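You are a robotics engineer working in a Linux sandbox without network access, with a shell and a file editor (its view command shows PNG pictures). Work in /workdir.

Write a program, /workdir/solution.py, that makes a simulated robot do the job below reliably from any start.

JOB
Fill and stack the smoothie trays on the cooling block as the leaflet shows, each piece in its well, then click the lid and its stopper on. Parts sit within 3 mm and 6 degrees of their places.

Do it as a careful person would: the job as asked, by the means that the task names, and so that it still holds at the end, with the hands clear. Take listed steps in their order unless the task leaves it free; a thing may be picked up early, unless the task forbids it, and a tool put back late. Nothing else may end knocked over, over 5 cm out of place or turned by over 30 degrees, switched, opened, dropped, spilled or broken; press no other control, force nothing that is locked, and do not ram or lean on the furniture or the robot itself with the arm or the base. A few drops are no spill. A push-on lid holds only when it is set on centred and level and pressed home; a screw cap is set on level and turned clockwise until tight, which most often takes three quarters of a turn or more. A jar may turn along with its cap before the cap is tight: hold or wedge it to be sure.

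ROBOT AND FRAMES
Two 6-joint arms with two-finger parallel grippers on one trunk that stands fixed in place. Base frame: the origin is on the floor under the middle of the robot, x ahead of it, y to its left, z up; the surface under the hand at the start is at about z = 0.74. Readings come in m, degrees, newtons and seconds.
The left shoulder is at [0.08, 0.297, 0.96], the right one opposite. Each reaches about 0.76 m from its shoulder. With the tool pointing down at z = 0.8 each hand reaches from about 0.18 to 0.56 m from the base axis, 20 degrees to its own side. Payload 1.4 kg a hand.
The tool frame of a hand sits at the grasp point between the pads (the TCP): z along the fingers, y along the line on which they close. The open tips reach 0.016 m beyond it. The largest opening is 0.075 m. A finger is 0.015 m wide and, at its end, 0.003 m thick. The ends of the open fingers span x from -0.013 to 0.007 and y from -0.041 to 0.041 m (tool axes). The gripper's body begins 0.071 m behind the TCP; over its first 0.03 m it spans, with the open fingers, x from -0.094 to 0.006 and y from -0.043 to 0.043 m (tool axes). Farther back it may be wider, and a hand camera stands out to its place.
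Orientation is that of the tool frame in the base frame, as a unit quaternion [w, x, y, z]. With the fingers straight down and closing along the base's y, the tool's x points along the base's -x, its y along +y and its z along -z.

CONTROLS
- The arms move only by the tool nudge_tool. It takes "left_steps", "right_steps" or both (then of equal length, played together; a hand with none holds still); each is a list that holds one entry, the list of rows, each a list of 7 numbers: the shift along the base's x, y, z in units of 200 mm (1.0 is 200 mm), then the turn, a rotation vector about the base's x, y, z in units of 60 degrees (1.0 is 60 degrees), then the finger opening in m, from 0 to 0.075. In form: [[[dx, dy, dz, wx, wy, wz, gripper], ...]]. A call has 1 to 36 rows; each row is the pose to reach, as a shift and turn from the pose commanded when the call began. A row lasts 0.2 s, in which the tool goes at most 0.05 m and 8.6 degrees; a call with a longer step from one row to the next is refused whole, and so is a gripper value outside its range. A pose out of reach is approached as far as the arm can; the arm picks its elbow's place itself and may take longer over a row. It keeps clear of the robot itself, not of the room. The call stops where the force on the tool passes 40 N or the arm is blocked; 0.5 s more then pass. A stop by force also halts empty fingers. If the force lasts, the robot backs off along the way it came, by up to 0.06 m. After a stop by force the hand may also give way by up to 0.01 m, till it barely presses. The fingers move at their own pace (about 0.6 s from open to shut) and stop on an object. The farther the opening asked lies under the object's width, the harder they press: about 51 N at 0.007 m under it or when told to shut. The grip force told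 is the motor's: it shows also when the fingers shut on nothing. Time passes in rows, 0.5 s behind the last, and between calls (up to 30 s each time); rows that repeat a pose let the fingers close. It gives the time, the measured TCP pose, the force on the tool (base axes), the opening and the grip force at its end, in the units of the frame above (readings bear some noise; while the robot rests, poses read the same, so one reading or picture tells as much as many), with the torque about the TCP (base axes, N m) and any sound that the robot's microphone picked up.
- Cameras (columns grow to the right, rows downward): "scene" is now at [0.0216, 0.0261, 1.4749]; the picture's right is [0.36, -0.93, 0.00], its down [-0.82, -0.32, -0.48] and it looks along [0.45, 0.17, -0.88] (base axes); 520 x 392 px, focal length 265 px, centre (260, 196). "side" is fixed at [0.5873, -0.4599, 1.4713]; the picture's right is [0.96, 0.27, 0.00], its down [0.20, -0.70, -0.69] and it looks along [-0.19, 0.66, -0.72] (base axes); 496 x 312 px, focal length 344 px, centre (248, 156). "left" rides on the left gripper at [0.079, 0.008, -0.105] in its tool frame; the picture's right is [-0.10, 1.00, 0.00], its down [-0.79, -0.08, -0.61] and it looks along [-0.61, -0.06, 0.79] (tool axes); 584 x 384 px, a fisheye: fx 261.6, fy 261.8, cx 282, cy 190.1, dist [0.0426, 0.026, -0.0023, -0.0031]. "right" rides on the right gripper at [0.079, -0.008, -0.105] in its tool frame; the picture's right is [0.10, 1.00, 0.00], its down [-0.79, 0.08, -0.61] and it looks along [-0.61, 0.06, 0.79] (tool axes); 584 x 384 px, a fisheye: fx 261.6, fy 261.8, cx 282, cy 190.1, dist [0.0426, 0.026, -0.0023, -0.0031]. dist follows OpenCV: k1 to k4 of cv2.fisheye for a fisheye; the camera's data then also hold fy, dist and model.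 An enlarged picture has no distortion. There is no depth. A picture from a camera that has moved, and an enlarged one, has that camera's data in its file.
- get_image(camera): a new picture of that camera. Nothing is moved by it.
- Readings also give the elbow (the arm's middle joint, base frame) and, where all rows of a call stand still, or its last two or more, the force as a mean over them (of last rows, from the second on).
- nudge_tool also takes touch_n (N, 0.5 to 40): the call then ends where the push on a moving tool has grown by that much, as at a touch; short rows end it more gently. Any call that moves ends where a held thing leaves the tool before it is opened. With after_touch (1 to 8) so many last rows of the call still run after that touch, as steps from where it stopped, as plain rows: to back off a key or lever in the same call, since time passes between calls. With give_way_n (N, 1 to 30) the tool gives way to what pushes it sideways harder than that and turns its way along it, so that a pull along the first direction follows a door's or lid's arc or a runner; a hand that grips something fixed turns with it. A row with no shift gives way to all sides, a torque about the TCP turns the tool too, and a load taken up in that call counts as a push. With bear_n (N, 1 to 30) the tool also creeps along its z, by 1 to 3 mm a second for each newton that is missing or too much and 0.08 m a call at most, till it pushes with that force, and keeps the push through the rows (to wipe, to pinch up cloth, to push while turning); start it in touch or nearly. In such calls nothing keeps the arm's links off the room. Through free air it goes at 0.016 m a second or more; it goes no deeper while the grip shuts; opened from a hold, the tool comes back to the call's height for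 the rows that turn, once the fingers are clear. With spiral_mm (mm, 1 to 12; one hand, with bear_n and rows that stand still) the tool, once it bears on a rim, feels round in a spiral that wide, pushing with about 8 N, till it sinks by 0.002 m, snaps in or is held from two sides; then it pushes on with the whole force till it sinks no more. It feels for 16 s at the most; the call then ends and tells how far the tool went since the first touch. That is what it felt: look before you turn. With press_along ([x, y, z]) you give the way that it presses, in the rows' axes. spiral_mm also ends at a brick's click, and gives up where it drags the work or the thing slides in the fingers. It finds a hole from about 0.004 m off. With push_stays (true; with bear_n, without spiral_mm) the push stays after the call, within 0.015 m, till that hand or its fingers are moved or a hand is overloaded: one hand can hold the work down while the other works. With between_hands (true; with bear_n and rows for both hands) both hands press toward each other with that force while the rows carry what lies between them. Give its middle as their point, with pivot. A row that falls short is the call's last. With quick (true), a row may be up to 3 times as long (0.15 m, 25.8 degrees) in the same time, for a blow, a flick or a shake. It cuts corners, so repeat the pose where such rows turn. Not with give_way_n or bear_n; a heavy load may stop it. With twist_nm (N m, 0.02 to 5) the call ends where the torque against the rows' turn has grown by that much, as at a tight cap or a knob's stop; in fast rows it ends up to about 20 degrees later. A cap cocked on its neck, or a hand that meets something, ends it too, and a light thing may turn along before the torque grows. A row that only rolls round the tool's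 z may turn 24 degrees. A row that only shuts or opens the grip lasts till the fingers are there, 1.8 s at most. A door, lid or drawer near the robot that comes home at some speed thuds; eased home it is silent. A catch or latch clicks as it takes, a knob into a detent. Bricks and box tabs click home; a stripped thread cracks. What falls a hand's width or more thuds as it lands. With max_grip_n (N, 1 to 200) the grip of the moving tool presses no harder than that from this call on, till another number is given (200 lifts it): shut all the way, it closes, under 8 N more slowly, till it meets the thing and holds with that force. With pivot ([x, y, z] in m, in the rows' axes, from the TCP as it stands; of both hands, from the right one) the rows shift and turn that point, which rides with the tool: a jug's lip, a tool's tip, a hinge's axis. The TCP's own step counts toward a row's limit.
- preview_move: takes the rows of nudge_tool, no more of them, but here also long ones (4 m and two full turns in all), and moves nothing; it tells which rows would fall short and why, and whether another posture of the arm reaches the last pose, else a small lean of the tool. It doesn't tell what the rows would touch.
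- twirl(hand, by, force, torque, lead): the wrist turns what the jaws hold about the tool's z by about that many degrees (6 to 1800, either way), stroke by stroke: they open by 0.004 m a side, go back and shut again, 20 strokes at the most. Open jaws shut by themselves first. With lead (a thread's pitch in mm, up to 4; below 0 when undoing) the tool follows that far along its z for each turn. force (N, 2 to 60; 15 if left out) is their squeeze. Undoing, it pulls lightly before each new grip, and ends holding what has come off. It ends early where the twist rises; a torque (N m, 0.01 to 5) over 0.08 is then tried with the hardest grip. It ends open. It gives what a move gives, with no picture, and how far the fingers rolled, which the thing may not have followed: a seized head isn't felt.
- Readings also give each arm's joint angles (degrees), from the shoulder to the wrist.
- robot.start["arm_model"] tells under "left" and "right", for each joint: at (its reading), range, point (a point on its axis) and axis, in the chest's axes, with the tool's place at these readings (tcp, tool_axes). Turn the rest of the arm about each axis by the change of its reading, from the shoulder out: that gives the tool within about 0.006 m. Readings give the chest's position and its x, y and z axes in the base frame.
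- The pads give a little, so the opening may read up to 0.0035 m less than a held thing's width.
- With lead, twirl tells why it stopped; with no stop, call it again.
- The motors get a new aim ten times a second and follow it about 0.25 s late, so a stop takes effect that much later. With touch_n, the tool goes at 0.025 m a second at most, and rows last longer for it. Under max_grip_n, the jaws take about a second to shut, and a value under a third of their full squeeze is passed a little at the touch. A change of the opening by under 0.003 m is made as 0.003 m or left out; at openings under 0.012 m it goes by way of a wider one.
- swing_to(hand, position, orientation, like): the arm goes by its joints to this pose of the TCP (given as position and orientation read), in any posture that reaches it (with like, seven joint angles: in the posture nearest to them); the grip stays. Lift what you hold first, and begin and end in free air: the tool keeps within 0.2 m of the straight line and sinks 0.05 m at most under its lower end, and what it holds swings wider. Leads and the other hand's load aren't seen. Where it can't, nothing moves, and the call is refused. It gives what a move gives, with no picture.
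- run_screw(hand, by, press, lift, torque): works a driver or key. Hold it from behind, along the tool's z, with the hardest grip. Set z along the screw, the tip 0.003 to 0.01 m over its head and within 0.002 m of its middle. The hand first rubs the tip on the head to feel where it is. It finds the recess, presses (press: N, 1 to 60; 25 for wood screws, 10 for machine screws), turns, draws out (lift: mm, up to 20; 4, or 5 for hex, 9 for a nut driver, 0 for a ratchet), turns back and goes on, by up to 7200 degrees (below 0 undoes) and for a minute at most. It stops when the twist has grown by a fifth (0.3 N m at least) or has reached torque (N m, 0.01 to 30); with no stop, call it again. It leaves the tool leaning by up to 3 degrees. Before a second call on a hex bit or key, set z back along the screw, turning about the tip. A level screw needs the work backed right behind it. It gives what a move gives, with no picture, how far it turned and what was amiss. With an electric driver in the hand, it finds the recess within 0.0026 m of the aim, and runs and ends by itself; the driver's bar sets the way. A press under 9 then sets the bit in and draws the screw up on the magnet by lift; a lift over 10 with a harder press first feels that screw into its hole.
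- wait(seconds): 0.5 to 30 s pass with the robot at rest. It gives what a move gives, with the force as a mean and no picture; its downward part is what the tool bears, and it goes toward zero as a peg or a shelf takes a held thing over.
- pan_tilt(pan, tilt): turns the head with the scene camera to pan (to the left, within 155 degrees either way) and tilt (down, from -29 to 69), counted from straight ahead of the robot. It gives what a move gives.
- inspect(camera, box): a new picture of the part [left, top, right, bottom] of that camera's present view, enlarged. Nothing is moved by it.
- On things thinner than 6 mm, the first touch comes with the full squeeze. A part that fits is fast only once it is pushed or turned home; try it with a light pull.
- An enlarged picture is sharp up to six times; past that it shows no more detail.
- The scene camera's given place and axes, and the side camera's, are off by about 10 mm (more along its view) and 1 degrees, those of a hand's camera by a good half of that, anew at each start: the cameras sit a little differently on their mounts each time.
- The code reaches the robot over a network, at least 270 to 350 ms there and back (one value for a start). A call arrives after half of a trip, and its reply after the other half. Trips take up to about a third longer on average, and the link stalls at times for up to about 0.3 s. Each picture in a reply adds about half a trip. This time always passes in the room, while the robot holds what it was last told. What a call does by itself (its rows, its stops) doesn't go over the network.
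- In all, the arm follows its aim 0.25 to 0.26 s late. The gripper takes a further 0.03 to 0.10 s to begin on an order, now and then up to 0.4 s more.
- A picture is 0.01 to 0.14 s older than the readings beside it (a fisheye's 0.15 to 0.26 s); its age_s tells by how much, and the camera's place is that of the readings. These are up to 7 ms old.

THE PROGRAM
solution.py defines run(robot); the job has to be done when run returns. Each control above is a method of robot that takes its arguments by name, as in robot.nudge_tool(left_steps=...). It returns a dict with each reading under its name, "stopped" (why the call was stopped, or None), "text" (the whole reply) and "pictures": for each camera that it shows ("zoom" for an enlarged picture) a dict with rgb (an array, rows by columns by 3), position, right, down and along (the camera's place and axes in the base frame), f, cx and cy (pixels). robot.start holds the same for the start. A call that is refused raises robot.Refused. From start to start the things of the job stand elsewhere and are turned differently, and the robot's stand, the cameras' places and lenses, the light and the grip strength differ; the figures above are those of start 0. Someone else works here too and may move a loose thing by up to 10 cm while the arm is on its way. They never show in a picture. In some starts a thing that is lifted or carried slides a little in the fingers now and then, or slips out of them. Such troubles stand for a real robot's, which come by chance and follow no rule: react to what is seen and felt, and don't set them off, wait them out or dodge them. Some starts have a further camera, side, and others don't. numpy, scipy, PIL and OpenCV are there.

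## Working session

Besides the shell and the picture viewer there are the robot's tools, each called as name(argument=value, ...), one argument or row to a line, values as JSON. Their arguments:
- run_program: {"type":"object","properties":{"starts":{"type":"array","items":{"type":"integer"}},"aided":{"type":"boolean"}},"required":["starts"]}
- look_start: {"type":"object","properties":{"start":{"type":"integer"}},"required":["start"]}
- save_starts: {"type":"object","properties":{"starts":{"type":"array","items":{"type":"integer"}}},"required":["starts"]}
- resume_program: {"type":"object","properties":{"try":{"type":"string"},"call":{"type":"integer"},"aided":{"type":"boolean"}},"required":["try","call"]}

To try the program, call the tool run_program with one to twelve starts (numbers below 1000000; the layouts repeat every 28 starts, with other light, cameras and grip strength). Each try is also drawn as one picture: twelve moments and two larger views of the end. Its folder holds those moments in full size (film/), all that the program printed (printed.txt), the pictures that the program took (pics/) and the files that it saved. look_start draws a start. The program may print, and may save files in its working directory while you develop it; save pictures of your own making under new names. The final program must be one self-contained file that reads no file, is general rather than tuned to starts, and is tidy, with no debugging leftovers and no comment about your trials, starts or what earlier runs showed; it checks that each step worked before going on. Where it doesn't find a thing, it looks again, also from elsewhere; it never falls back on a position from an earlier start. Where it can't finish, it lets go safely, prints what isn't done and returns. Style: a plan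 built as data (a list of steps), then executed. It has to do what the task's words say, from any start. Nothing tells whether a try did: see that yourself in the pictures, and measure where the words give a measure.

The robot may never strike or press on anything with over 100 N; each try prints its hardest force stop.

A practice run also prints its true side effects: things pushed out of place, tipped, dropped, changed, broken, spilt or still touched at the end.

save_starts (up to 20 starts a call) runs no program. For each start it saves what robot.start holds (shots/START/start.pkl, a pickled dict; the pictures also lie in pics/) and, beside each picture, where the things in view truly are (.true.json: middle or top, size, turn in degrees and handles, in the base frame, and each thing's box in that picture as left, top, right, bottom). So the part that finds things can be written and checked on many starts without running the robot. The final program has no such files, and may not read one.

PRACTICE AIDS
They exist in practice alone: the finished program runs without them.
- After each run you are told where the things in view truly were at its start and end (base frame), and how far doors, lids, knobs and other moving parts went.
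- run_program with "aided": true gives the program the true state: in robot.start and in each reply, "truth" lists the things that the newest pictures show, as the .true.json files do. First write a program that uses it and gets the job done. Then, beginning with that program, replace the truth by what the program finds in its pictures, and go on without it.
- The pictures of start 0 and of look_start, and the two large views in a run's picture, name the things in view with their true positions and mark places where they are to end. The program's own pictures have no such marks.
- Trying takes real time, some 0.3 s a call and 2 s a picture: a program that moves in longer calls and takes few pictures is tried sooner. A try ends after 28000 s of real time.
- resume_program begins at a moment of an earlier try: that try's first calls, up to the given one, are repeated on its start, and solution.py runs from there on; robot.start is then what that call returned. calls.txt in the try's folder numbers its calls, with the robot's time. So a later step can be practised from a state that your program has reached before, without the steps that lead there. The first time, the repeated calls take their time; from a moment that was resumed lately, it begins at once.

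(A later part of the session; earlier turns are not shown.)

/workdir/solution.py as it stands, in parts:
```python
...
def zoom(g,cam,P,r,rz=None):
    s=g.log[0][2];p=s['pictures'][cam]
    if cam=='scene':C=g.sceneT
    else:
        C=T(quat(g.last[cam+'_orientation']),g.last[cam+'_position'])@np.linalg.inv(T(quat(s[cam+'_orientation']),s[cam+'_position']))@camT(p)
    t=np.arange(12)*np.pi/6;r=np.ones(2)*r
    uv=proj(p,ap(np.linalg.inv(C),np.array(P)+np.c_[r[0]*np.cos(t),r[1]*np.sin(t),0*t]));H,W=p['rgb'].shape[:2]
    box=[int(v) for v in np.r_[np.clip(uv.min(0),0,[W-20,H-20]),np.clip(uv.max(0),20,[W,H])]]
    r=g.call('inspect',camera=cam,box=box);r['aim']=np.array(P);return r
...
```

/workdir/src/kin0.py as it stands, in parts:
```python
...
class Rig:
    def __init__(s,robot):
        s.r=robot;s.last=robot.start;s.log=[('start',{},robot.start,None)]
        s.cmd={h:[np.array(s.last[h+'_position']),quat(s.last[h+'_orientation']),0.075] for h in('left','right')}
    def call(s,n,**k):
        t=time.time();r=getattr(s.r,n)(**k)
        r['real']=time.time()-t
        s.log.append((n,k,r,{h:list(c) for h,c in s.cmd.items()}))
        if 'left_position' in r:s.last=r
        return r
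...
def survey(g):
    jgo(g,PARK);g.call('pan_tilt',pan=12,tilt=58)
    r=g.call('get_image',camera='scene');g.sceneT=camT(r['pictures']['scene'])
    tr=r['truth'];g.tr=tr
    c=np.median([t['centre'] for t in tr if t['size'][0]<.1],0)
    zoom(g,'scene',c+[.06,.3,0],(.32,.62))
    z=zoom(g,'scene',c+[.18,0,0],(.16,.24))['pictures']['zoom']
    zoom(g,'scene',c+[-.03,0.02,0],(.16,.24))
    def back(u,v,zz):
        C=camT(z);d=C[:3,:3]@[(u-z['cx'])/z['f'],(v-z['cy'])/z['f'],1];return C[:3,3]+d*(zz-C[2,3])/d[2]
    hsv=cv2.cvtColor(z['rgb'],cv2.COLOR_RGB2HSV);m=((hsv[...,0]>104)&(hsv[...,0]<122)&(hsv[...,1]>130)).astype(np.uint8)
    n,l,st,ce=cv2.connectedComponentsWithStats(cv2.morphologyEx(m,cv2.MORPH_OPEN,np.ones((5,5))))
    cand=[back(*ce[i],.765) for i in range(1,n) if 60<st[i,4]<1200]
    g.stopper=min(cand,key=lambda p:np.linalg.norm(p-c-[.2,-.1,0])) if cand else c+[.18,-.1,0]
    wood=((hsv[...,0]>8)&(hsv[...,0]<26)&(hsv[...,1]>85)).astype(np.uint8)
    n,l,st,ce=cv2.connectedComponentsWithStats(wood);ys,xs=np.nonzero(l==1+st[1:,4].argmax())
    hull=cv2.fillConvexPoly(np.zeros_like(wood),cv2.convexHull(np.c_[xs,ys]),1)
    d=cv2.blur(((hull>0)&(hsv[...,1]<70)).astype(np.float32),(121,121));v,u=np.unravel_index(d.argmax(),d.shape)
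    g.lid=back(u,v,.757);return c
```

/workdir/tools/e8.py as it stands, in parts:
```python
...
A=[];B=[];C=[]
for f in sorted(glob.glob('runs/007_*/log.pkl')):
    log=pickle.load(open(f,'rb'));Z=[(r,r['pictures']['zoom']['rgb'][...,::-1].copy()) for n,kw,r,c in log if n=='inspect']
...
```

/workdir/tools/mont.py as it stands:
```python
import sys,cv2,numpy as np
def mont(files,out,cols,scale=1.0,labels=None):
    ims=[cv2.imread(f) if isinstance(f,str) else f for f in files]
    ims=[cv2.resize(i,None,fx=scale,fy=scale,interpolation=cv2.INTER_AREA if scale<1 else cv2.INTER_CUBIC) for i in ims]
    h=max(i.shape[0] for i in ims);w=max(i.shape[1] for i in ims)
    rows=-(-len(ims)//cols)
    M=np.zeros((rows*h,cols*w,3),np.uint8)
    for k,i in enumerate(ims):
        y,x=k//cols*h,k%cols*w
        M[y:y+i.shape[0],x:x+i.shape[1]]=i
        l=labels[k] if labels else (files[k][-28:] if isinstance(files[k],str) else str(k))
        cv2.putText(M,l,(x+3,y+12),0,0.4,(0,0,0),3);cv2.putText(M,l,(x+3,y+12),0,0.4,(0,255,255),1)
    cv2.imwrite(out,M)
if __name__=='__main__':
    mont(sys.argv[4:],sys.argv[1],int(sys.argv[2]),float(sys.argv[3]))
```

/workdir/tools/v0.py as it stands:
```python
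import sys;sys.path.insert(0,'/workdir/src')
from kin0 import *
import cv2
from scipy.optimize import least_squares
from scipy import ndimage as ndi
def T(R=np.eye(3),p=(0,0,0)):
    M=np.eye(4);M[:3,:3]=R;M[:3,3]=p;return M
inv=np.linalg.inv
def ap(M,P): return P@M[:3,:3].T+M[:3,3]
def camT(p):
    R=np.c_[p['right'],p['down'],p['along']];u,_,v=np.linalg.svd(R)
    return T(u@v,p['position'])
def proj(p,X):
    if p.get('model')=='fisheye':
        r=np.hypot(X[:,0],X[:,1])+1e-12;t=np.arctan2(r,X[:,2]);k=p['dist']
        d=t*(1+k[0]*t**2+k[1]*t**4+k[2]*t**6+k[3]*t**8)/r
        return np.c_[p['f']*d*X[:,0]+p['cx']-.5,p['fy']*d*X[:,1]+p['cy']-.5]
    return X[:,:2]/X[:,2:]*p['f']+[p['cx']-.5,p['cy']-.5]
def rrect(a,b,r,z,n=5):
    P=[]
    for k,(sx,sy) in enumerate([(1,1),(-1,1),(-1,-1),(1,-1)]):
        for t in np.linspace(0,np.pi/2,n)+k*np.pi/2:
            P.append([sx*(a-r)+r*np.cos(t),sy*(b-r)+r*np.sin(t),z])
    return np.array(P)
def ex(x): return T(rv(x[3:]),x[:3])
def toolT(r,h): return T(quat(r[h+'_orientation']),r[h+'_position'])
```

View /workdir/v/a.png

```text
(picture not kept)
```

View /workdir/v/b.png

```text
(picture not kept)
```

```bash
cd /workdir
cat > tools/col.py <<'E'
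from v0 import *
import glob
K={'cooling':(255,120,0),'yellow':(0,220,220),'green':(0,160,0),'pink':(200,100,255),'banana':(120,200,200),'dried':(0,120,255),'brazil':(0,0,220),'large':(0,0,0),'wood':(40,90,140),'table':(160,160,160),'lid':(255,0,255)}
ims=[]
for cams in(('scene',),('left','right')):
  im=np.full((800,880,3),255,np.uint8);H=np.zeros((800,880))
  for f in sorted(glob.glob('runs/007_*/log.pkl')):
    log=pickle.load(open(f,'rb'))
    for cam in cams:
        Z=[cv2.GaussianBlur(r['pictures']['zoom']['rgb'].astype(np.float32),(0,0),1.2)[::4,::4].reshape(-1,3) for n,kw,r,c in log if n=='inspect' and kw['camera']==cam]
        X=np.log(np.vstack(Z)+8);ab=np.c_[X[:,0]-X[:,1],X[:,1]-X[:,2]];ok=X[:,1]>np.log(70)
        c=np.array([-.05,.03])
        for r in(.2,.12,.08,.05,.04,.04):c=np.median(ab[ok&(np.linalg.norm(ab-c,axis=1)<r)],0)
        print(cam[0],np.round(c,2),end=' ')
        ab=ab-c;u=(ab[:,0]*330+480).astype(int).clip(0,879);v=(570-ab[:,1]*280).astype(int).clip(0,799)
        np.add.at(H,(v,u),1);im[v,u]=np.vstack(Z)[:,::-1].clip(0,255)
  im[H<4]=255
  for lv in(30,300):
    cs,_=cv2.findContours((cv2.GaussianBlur(H,(0,0),2)>lv).astype(np.uint8),cv2.RETR_LIST,1);cv2.drawContours(im,cs,-1,(255,255,255),1)
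  for a in np.arange(-1.25,2.1,.25):
    cv2.line(im,(int(a*330+480),0),(int(a*330+480),800),(200,200,200));cv2.line(im,(0,int(570-a*280)),(880,int(570-a*280)),(200,200,200))
    cv2.putText(im,str(a),(int(a*330+480),795),0,.4,0);cv2.putText(im,str(a),(0,int(570-a*280)),0,.4,0)
  ims.append(im)
cv2.imwrite('v/a.png',np.hstack(ims))
E
python3 tools/col.py
```

```text
s [-0.07  0.07] s [-0.01  0.06] s [-0.02  0.04] s [-0.03  0.1 ] s [-0.07 -0.  ] s [-0.1   0.01] s [-0.04  0.05] s [-0.06  0.02] s [-0.08  0.03] s [-0.03  0.06] s [-0.06  0.01] s [-0.02  0.06] l [0.01 0.01] r [-0.01  0.01] l [ 0. -0.] r [0.02 0.03] l [-0.01 -0.01] r [ 0.03 -0.  ] l [0.03 0.06] r [0.01 0.11] l [-0.02 -0.02] r [-0.02 -0.03] l [-0.08 -0.05] r [-0.03 -0.01] l [-0.02  0.01] r [0.   0.03] l [ 0.01 -0.01] r [-0.01 -0.01] l [-0.03 -0.03] r [0.01 0.03] l [-0.01 -0.01] r [0. 0.] l [-0.02  0.01] r [-0.02  0.01] l [ 0.03 -0.  ] r [0.06 0.02] 
```

View /workdir/v/a.png

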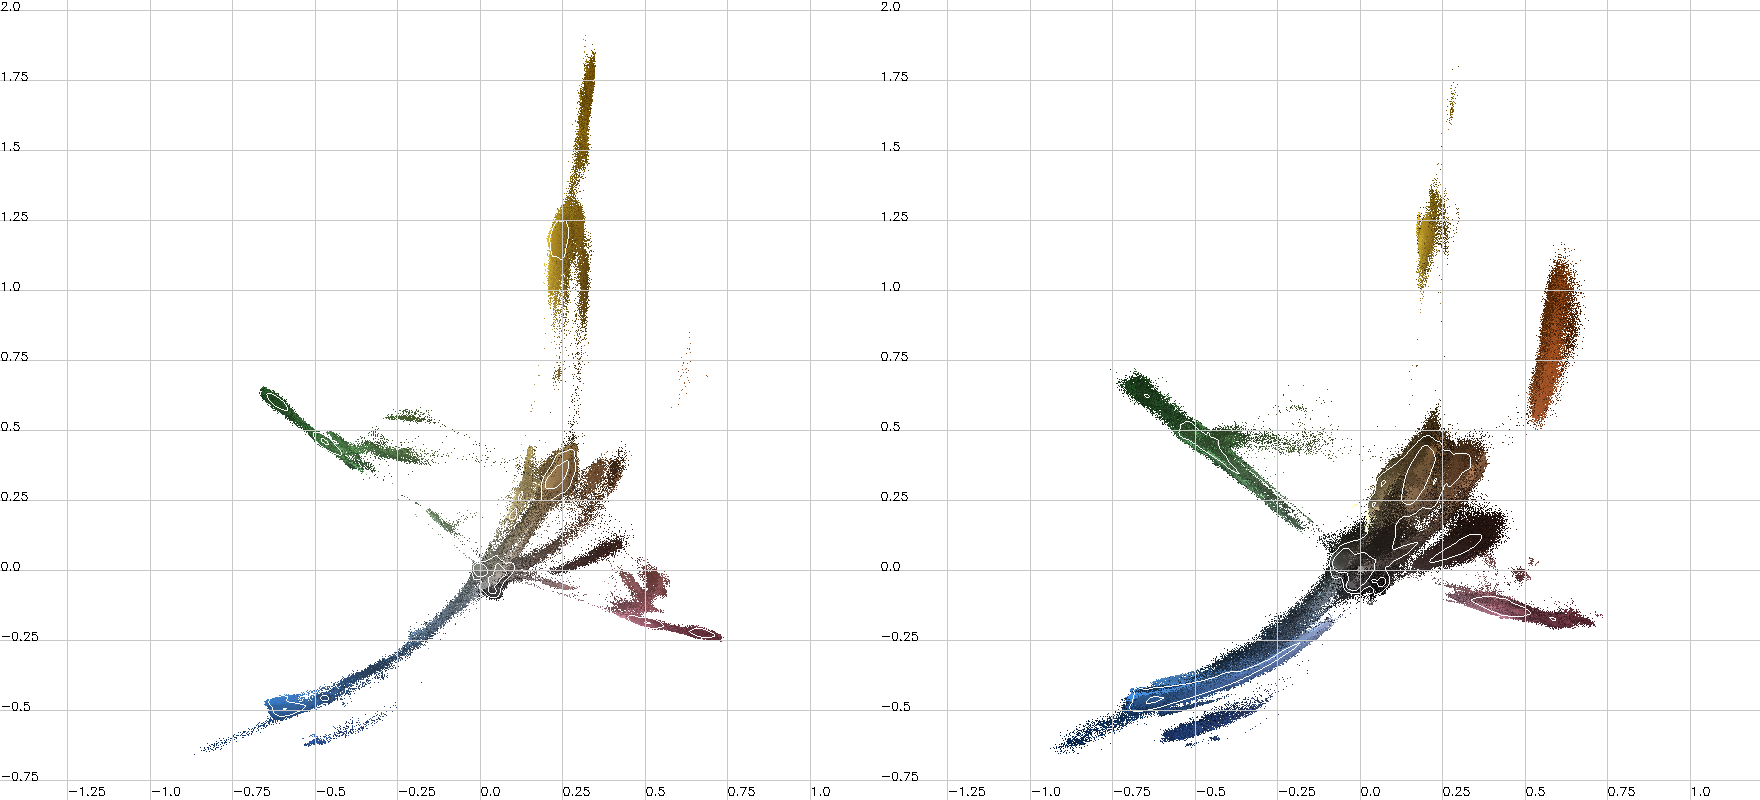

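```bash
cd /workdir; mv src/kin0.py tools/kin0.py; sed -i "s#/workdir/src#/workdir/tools#" tools/v0.py
cat > src/a_base.py <<'E'
"""Fill and stack the smoothie trays on the cooling block, then click the lid and its stopper on.

The head camera finds the parts by fitting their shapes to picture edges. Each arm is calibrated
against those parts with its hand camera, and every grasp and placement is aimed and checked by sight.
Poses are 4x4 matrices; lengths are in metres and angles in radians unless a name says otherwise.
"""
from collections import namedtuple
from dataclasses import dataclass, field
from itertools import product

import cv2
import numpy as np
from numpy.linalg import inv, norm
from scipy import ndimage
from scipy.optimize import least_squares
from scipy.spatial.transform import Rotation

DEG = np.pi / 180
X, Y, Z = np.eye(3)


class Setback(Exception):
    """A step did not work out; it may be tried again after a fresh look."""


# ---------------------------------------------------------------- geometry

def rotation(vector):
    return Rotation.from_rotvec(vector).as_matrix()


def rotvec(matrix):
    return Rotation.from_matrix(matrix[..., :3, :3]).as_rotvec()


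def frame(position=(0, 0, 0), axes=np.eye(3)):
    pose = np.eye(4)
    pose[:3, :3], pose[:3, 3] = axes, position
    return pose


def turn(axis, angle):
    return frame(axes=rotation(np.multiply(axis, angle)))


def moved(pose, shift=(0, 0, 0), spin=(0, 0, 0)):
    """The pose shifted, and turned about its own origin, in the outer frame's axes."""
    return frame(pose[:3, 3] + shift, rotation(spin) @ pose[:3, :3])


def difference(target, pose):
    """The shift and spin that take pose to target."""
    return target[:3, 3] - pose[:3, 3], rotvec(target[:3, :3] @ pose[:3, :3].T)


def transform(pose, points):
    return np.asarray(points) @ pose[:3, :3].T + pose[:3, 3]


def tilt_of(pose):
    return np.arccos(np.clip(np.abs(pose[..., 2, 2]), 0, 1))


def yaw_of(pose):
    return np.arctan2(pose[1, 0], pose[0, 0])


def level(position, yaw=0.0):
    return frame(position, rotation(Z * yaw))


def unit(vectors):
    return vectors / np.maximum(norm(vectors, axis=-1, keepdims=True), 1e-12)


def circle(radius, z, centre=(0, 0), count=24):
    """Points and outward normals of a level circle."""
    angles = np.arange(count) * 2 * np.pi / count
    normals = np.c_[np.cos(angles), np.sin(angles), np.zeros(count)]
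    return normals * radius + [*centre, z], normals


def rectangle(half, corner, z, centre=(0, 0), spacing=0.005):
    """Points and outward normals of the straight sides of a level rectangle with rounded corners."""
    points, normals = [], []
    for normal in (X, Y, -X, -Y):
        along = np.cross(Z, normal)
        length = np.abs(along[:2]) @ half - corner
        for step in np.linspace(-length, length, int(2 * length / spacing) + 1):
            points.append(normal * (np.abs(normal[:2]) @ half) + along * step + [*centre, z])
            normals.append(normal)
    return np.array(points), np.array(normals)


def lathe(profile, count=24):
    return np.vstack([circle(radius, z, count=count)[0] for radius, z in profile])

E
cat > src/b_parts.py <<'E'

# ---------------------------------------------------------------- the parts

TABLE_Z = 0.74
BOARD_Z = TABLE_Z + 0.010
RIM_HALF = np.array([0.090, 0.0625])
WALL = 0.003
BLOCK_HEIGHT = 0.030
TRAY_HEIGHT = 0.036
WELL_RIDGE_Z = -0.0253
WELLS = {"middle": (0, 0), "round 1": (-0.052, 0.027), "round 2": (0.052, -0.027),
         "long 1": (0.050, 0.029), "long 2": (-0.050, -0.029)}
LID_HEIGHT = 0.007
KNOB_RADIUS, KNOB_HEIGHT, HOLE_RADIUS = 0.017, 0.012, 0.006

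# Each material lies along a streak in (log R/G, log G/B), counted from the table's colour: end, end, width.
COLOURS = {
    "grey": ((-0.01, 0.01), (0.08, -0.06), 0.05),
    "wood": ((0.16, 0.22), (0.29, 0.48), 0.035),
    "banana": ((0.08, 0.17), (0.14, 0.42), 0.04),
    "nut": ((0.27, 0.22), (0.42, 0.41), 0.04),
    "apricot": ((0.56, 0.48), (0.68, 1.08), 0.08),
    "date": ((0.22, 0.0), (0.46, 0.12), 0.055),
    "pink": ((0.30, -0.13), (0.75, -0.24), 0.08),
    "yellow": ((0.22, 0.72), (0.33, 1.85), 0.08),
    "green": ((-0.20, 0.20), (-0.67, 0.66), 0.09),
    "blue": ((-0.20, -0.33), (-0.80, -0.62), 0.12),
}


@dataclass(eq=False)
class Shape:
    """A part's look: convex solids seen by their outline, or level edges that are bright on their inner side."""
    colour: str
    radius: float
    solids: list = field(default_factory=list)
    edges: list = field(default_factory=list)


def inward(edge):
    return edge[0], -edge[1]


def rim_edges():
    return [rectangle(RIM_HALF, 0.008, 0), inward(rectangle(RIM_HALF - WALL, 0.006, 0))]


def well_edges():
    edges = []
    for name, centre in WELLS.items():
        if name.startswith("long"):
            edges += [rectangle((0.0240, 0.0140), 0.006, WELL_RIDGE_Z, centre, 0.007),
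                      inward(rectangle((0.0218, 0.0118), 0.004, WELL_RIDGE_Z, centre, 0.007))]
        else:
            edges += [circle(0.0194, WELL_RIDGE_Z, centre, 16), inward(circle(0.0172, WELL_RIDGE_Z, centre, 16))]
    return edges


def mirrored(profile):
    return profile + [(radius, -z) for radius, z in profile if z]


OBLONG = lathe(mirrored([(1, 0), (0.9, 0.010), (0.66, 0.017), (0.35, 0.020)]), 12)[:, [2, 0, 1]] * [1, 0.010, 0.008]
SHAPES = {
    "block": Shape("blue", 0.11, edges=rim_edges()),
    "yellow tray": Shape("yellow", 0.11, edges=rim_edges() + well_edges()),
    "green tray": Shape("green", 0.11, edges=rim_edges() + well_edges()),
    "pink tray": Shape("pink", 0.11, edges=rim_edges() + well_edges()),
    "lid": Shape("grey", 0.11, edges=[rectangle(RIM_HALF, 0.008, 0, spacing=0.003), circle(KNOB_RADIUS, KNOB_HEIGHT),
                                      inward(circle(HOLE_RADIUS, KNOB_HEIGHT - 0.001))]),
    "banana": Shape("banana", 0.018, [lathe(mirrored([(0.0152, 0.008), (0.0138, 0.010)]))]),
    "apricot": Shape("apricot", 0.017, [lathe(mirrored([(0.0153, 0.003), (0.012, 0.008)]))]),
    "date": Shape("date", 0.021, [OBLONG]),
    "nut": Shape("nut", 0.021, [OBLONG]),
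    "stopper": Shape("blue", 0.016, [lathe([(0.011, 0), (0.011, 0.003)]), lathe([(0.007, 0.003), (0.007, 0.016)])]),
}

E
cat > src/c_vision.py <<'E'

# ---------------------------------------------------------------- seeing

Fit = namedtuple("Fit", "pose support spread")


def chroma(rgb):
    logs = np.log(rgb + 8)
    return logs[..., :2] - logs[..., 1:]


def colour_distance(tone, colour):
    start, end, width = COLOURS[colour]
    streak = np.subtract(end, start)
    offset = tone - start
    share = np.clip(offset @ streak / (streak @ streak), 0, 1)
    return norm(offset - share[..., None] * streak, axis=-1) / width


class View:
    """An enlarged (distortion-free) picture, its camera's pose and the table's colour in that camera."""

    def __init__(self, picture, pose, cast):
        self.rgb = cv2.GaussianBlur(picture["rgb"].astype(np.float32), (0, 0), 0.7)
        self.focal = picture["f"]
        self.centre = np.array([picture["cx"], picture["cy"]]) - 0.5
        self.pose = pose
        self.cast = cast
        self.hidden = np.zeros(self.rgb.shape[:2], bool)

    def project(self, points):
        local = transform(inv(self.pose), points)
        return local[..., :2] / np.maximum(local[..., 2:], 0.005) * self.focal + self.centre

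    def rays(self, pixels):
        flat = (np.asarray(pixels, float) - self.centre) / self.focal
        return np.concatenate([flat, np.ones_like(flat[..., :1])], -1) @ self.pose[:3, :3].T

    def on_plane(self, pixels, z):
        rays = self.rays(pixels)
        return self.pose[:3, 3] + rays * (z - self.pose[2, 3]) / rays[..., 2:]

    def scale(self, point):
        """Pixels per metre at a point."""
        return self.focal / max(transform(inv(self.pose), point)[2], 0.03)

    def shows(self, pixels):
        height, width = self.hidden.shape
        columns, rows = np.round(pixels).astype(int).T
        inside = (columns > 2) & (rows > 2) & (columns < width - 3) & (rows < height - 3)
        return inside & ~self.hidden[rows.clip(0, height - 1), columns.clip(0, width - 1)]

    def sample(self, pixels):
        return cv2.remap(self.rgb, pixels.astype(np.float32), None, cv2.INTER_LINEAR, borderMode=cv2.BORDER_REPLICATE)

    def likeness(self, rgb, colour):
        return 1 / (1 + (colour_distance(chroma(rgb) - self.cast, colour) / 1.3) ** 4)

    def mask(self, colour, blur=0.8):
        return (self.likeness(cv2.GaussianBlur(self.rgb, (0, 0), blur), colour) > 0.5) & ~self.hidden

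    def cover(self, solids, pose=np.eye(4)):
        """The pixels that convex solids at this pose take up."""
        covered = np.zeros(self.hidden.shape, np.uint8)
        for solid in solids:
            pixels = np.round(self.project(transform(pose, solid)).clip(-3e4, 3e4)).astype(np.int32)
            cv2.fillConvexPoly(covered, cv2.convexHull(pixels), 1)
        return covered > 0


def outline_samples(view, solids, pose, spacing):
    """Points along the joint outline of convex solids, with their outward normals in the picture."""
    hulls = []
    for solid in solids:
        corners = transform(pose, solid)
        pixels = view.project(corners)
        order = cv2.convexHull(pixels.astype(np.float32), returnPoints=False)[:, 0]
        sides = np.roll(pixels[order], -1, 0) - pixels[order]
        hulls.append((corners[order], pixels[order], unit(sides[:, ::-1] * [1, -1]), norm(sides, axis=1)))
    points, normals = [], []
    for hull in hulls:
        corners, _, outward, lengths = hull
        ends = np.cumsum(lengths)
        marks = np.arange(0, ends[-1], max(spacing * view.scale(pose[:3, 3]), 1.5))
        side = np.searchsorted(ends, marks, "right")
        share = ((ends[side] - marks) / lengths[side])[:, None]
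        spots = corners[side] * share + np.roll(corners, -1, 0)[side] * (1 - share)
        free = np.ones(len(spots), bool)
        for other in hulls:
            if other is not hull:
                free &= ((view.project(spots)[:, None] - other[1]) * other[2]).sum(-1).max(1) > 1
        points.append(spots[free])
        normals.append(outward[side][free])
    return np.vstack(points), np.vstack(normals)


def edge_samples(view, edges, pose):
    """Points along level edges that no wall hides, with their outward normals in the picture."""
    local, outward = (np.vstack(part) for part in zip(*edges))
    eye = inv(pose)[:3] @ view.pose[:, 3]
    at_rim = local + (eye - local) * (local[:, 2:] / (local[:, 2:] - eye[2]))
    seen = (local[:, 2] >= 0) | (np.abs(at_rim[:, :2]) < RIM_HALF - 2 * WALL).all(1)
    local, outward = local[seen], outward[seen]
    pixels = view.project(transform(pose, local))
    along = unit(view.project(transform(pose, local + 1e-4 * np.cross(outward, Z))) - pixels)
    return transform(pose, local), along[:, ::-1] * [1, -1]


def edge_candidates(view, shape, pixels, normals, reach, flank):
    """Offsets along the normals, and how well the picture at each looks like the shape's edge."""
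    offsets = np.linspace(-reach, reach, int(np.clip(8 * reach, 17, 49)))
    spots = pixels[:, None] + normals[:, None] * offsets[:, None]
    along = normals[:, None, ::-1] * [1, -1]

    def colour_at(step):
        return sum(view.sample(spots + step * normals[:, None] + side * flank * along) for side in (-0.8, 0, 0.8)) / 3

    before, behind = colour_at(-0.8), colour_at(0.8)
    slope = norm(before - behind, axis=-1)
    peaks = (slope >= np.roll(slope, 1, 1)) & (slope > np.roll(slope, -1, 1))
    peaks[:, [0, -1]] = False
    inner, outer = colour_at(-flank)[peaks], colour_at(flank)[peaks]
    contrast = 1 - 0.92 * view.likeness(outer, shape.colour)
    if shape.edges:
        contrast = np.maximum(contrast, (before - behind).sum(-1)[peaks] > 0)
    weights = np.zeros(slope.shape)
    weights[peaks] = (np.tanh((slope[peaks] / (0.05 * inner.mean(-1) + 2)) ** 2)
                      * view.likeness(inner, shape.colour) * contrast)
    return offsets, weights


def edge_terms(view, shape, pose, reach):
    """What one view offers to a fit: how each edge sample moves with the pose, and its candidates."""
    if shape.edges:
        points, normals = edge_samples(view, shape.edges, pose)
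    else:
        points, normals = outline_samples(view, shape.solids, pose, 0.0012)
    pixels = view.project(points)
    shown = view.shows(pixels)
    if shown.sum() < 8:
        return None
    points, normals, pixels = points[shown], normals[shown], pixels[shown]
    scale = view.scale(pose[:3, 3])
    by_shift = np.stack([((view.project(points + 1e-5 * axis) - pixels) * normals).sum(1) for axis in (X, Y, Z)], 1) * 1e5
    jacobian = np.hstack([by_shift, np.cross(points - pose[:3, 3], by_shift)])
    noise = max(0.5, scale * (0.00015 if shape.edges else 0.00025))
    reach = max(reach * scale, 4 * noise)
    offsets, weights = edge_candidates(view, shape, pixels, normals, reach, np.clip(0.0008 * scale, 1.5, 3.5))
    return jacobian, normals, offsets, weights, noise


def fit(views, shape, start, freedom, reach, slack=0.0015):
    """Fit a shape's pose to the edges in some views.

    freedom: how far the pose may lie from start (three shifts, three spins); reach: how far edges are sought;
    slack: how far the views after the first may be displaced. support is the share of edges that were found.
    """
    pose, count = start, 4 + 2 * len(views)
    stiffness = 1 / np.r_[freedom, [slack] * (count - 6)] ** 2
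    step, support, system = np.zeros(count), [0.0], np.diag(stiffness)
    reaches = [reach * 0.45 ** k for k in range(6) if k < 2 or reach * 0.45 ** k > 0.0007] + [0]
    for reach in reaches:
        terms = []
        for index, view in enumerate(views):
            scale, centre = view.scale(pose[:3, 3]), view.centre
            shift = np.zeros((2, count))
            if index:
                shift[:, 4 + 2 * index:6 + 2 * index] = scale * np.eye(2)
            view.centre = centre + shift @ step
            term = edge_terms(view, shape, pose, reach)
            view.centre = centre
            if term:
                terms.append((np.pad(term[0], ((0, 0), (0, count - 6))) + term[1] @ shift, *term[2:]))
        if not terms:
            return Fit(pose, 0.0, np.array(freedom))
        gone = np.r_[np.concatenate(difference(pose, start)), step[6:]]
        change = np.zeros(count)
        for width in np.geomspace(0.6, 0.15, 7):
            system, pull, support = np.diag(stiffness), -stiffness * gone, []
            for jacobian, offsets, weights, noise in terms:
                sigma = max(width * offsets[-1], noise)
                near = weights * np.exp(-0.5 * ((offsets - (jacobian @ change)[:, None]) / sigma) ** 2)
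                total = near.sum(1) + 1e-9
                trust = total / (total + 0.3) / (2 * sigma) ** 2
                system = system + jacobian.T @ (jacobian * trust[:, None])
                pull = pull + jacobian.T @ (trust * (near @ offsets) / total)
                support.append(near.max(1).mean())
            change = np.linalg.solve(system, pull)
        pose, step = moved(pose, change[:3], change[3:6]), step + change
    return Fit(pose, float(np.mean(support)), np.sqrt(np.diag(inv(system)))[:6])


def freedom(shift, tilt, yaw, height=None):
    return np.array([shift, shift, shift if height is None else height, tilt * DEG, tilt * DEG, yaw * DEG])


def blobs(mask, opening=3):
    """The pixels of each patch of a mask, largest first."""
    disc = cv2.getStructuringElement(cv2.MORPH_ELLIPSE, (opening, opening))
    labels, _ = ndimage.label(cv2.morphologyEx(mask.astype(np.uint8), cv2.MORPH_OPEN, disc))
    found = [np.argwhere(labels[box] == index + 1)[:, ::-1] + [box[1].start, box[0].start]
             for index, box in enumerate(ndimage.find_objects(labels))]
    return sorted(found, key=len, reverse=True)


def box_solid(depth):
    return np.array(list(product((-RIM_HALF[0], RIM_HALF[0]), (-RIM_HALF[1], RIM_HALF[1]), (-depth, 0))))


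def match_box(view, pixels, top_z, depth):
    """The level pose of a tray-sized box that best covers these pixels, and their overlap."""
    patch = np.zeros(view.hidden.shape, bool)
    patch[pixels[:, 1], pixels[:, 0]] = True
    patch = ndimage.binary_fill_holes(patch)

    def overlap(guess):
        covered = view.cover([box_solid(depth)], level((*guess[:2], top_z), guess[2]))
        return (covered & patch).sum() / (covered | patch).sum()

    middle = view.on_plane(pixels.mean(0), top_z - depth / 2)
    best = max((np.r_[middle[:2], yaw] for yaw in np.arange(0, 180, 10) * DEG), key=overlap)
    for step in (0.008, 0.008, 0.004, 0.004, 0.002, 0.002):
        for axis in (X, Y, 10 * Z):
            best = max((best, best + step * axis, best - step * axis), key=overlap)
    return level((*best[:2], top_z), best[2]), overlap(best)


def camera_pose(picture):
    axes = np.c_[picture["right"], picture["down"], picture["along"]]
    return frame(picture["position"], rotation(rotvec(axes)))

E
cat > tools/lib.py <<'E'
import glob,pickle,sys,time,json
for _f in sorted(glob.glob('/workdir/src/[a-z]_*.py')): exec(compile(open(_f).read(),_f,'exec'))
from mont import mont
np.set_printoptions(precision=2,suppress=True,linewidth=190)
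CAST=np.array([-.055,.04])
def draw(view,shape,pose,im=None,col=(255,255,255)):
    if im is None: im=view.rgb[...,::-1].clip(0,255).astype(np.uint8).copy()
    P,N=edge_samples(view,shape.edges,pose) if shape.edges else outline_samples(view,shape.solids,pose,.0012)
    for u in view.project(P):cv2.circle(im,tuple(np.round(u).astype(int)),0,col,-1)
    return im
def crop(im,uv,r,size=240):
    M=np.array([[1,0,r-uv[0]],[0,1,r-uv[1]]],float)*size/(2*r);return cv2.warpAffine(im,M,(size,size))
def toolT(r,h):
    q=r[h+'_orientation'];return frame(r[h+'_position'],Rotation.from_quat([*q[1:],q[0]]).as_matrix())
def survey_logs():
    for f in sorted(glob.glob('/workdir/runs/007_*/log.pkl')):
        log=pickle.load(open(f,'rb'));Zs=[]
        for n,kw,r,c in log:
            if 'left_position' in r:last=r
            if n=='get_image':tr=r['truth']
            if n=='inspect':Zs.append((kw['camera'],r['pictures']['zoom'],r.get('aim'),last))
        yield f.split('start')[-1][:-8],log[0][2],tr,Zs
E
cat > tools/t1.py <<'E'
from lib import *
NM={'cooling':'block','yellow':'yellow tray','green':'green tray','pink':'pink tray'}
out={};ims=[]
for s,start,tr,Zs in survey_logs():
    TT={NM[t['name'].split()[0]]:level((*t['centre'][:2],t['foot_top_z'][1]),t['yaw']*DEG) for t in tr if t['size'][0]>.1}
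    aims={k:Zs[3+i][2] for i,k in enumerate(list(NM.values())+['lid'])}
    obs=[];t0=time.time();line=''
    for cam,p,aim,last in Zs:
        k=[k for k,a in aims.items() if aim is not None and np.allclose(a,aim)]
        if not k:continue
        k=k[0];v=View(p,camera_pose(p),CAST);sh=SHAPES[k]
        if k=='lid':
            g=level(aim,90*DEG) if cam=='scene' else lidpose
            f=max((fit([v],sh,moved(g,(a,b,0)),freedom(.03,6,10),.015) for a in(-.015,0,.015) for b in(-.015,0,.015)),key=lambda f:f.support)
            if cam=='scene':lidpose=f.pose
        else:
            g,o=match_box(v,blobs(v.mask(sh.colour))[0],aim[2],.03)
            f=fit([v],sh,g,freedom(.03,6,10),.012)
        obs.append((cam,k,inv(v.pose)@f.pose,v.pose,last,f.support,p));line+=' %s%s %.2f'%(cam[0],k[0],f.support)
        if s=='2':ims.append(draw(v,sh,f.pose))
    print(s,line,round(time.time()-t0,1));out[s]=(start,TT,obs)
pickle.dump(out,open('/tmp/obs.pkl','wb'))
mont([ims[i] for i in(1,4,10,11,12,13)],'v/a.png',3)
E
python3 tools/t1.py
```

```text
1  sb 0.82 sy 0.75 sg 0.50 sp 0.79 sl 0.78 lp 0.73 lg 0.62 lb 0.74 lb 0.84 lb 0.77 ll 0.56 rb 0.87 rl 0.18 rl 0.45 1.8
10  sb 0.86 sy 0.83 sg 0.77 sp 0.78 sl 0.26 lp 0.70 lg 0.68 lb 0.77 lb 0.79 lb 0.77 ll 0.35 rb 0.85 rl 0.40 rl 0.56 1.8
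11  sb 0.79 sy 0.83 sg 0.78 sp 0.81 sl 0.38 lp 0.77 lg 0.70 lb 0.72 lb 0.88 lb 0.76 ll 0.79 rb 0.85 rl 0.80 rl 0.72 1.8
12  sb 0.85 sy 0.82 sg 0.69 sp 0.34 sl 0.34 lp 0.49 lg 0.51 lb 0.71 lb 0.53 lb 0.71 ll 0.14 rb 0.84 rl 0.08 rl 0.09 1.7
15  sb 0.92 sy 0.81 sg 0.80 sp 0.79 sl 0.79 lp 0.73 lg 0.67 lb 0.75 lb 0.76 lb 0.72 ll 0.71 rb 0.75 rl 0.73 rl 0.71 1.8
2  sb 0.91 sy 0.76 sg 0.76 sp 0.81 sl 0.42 lp 0.65 lg 0.48 lb 0.69 lb 0.88 lb 0.72 ll 0.27 rb 0.82 rl 0.54 rl 0.74 1.8
21  sb 0.84 sy 0.79 sg 0.78 sp 0.81 sl 0.42 lp 0.75 lg 0.67 lb 0.75 lb 0.90 lb 0.76 ll 0.67 rb 0.85 rl 0.66 rl 0.53 1.8
23  sb 0.89 sy 0.82 sg 0.80 sp 0.84 sl 0.81 lp 0.72 lg 0.67 lb 0.73 lb 0.86 lb 0.77 ll 0.46 rb 0.81 rl 0.83 rl 0.73 1.8
26  sb 0.84 sy 0.78 sg 0.81 sp 0.84 sl 0.80 lp 0.78 lg 0.74 lb 0.74 lb 0.81 lb 0.72 ll 0.77 rb 0.81 rl 0.79 rl 0.77 1.8
27  sb 0.92 sy 0.83 sg 0.46 sp 0.51 sl 0.63 lp 0.75 lg 0.67 lb 0.59 lb 0.76 lb 0.75 ll 0.79 rb 0.82 rl 0.77 rl 0.43 1.7
7  sb 0.88 sy 0.79 sg 0.81 sp 0.82 sl 0.80 lp 0.76 lg 0.72 lb 0.68 lb 0.86 lb 0.76 ll 0.76 rb 0.53 rl 0.78 rl 0.71 1.8
8  sb 0.86 sy 0.82 sg 0.77 sp 0.69 sl 0.58 lp 0.75 lg 0.67 lb 0.77 lb 0.85 lb 0.77 ll 0.69 rb 0.85 rl 0.35 rl 0.31 1.8
```

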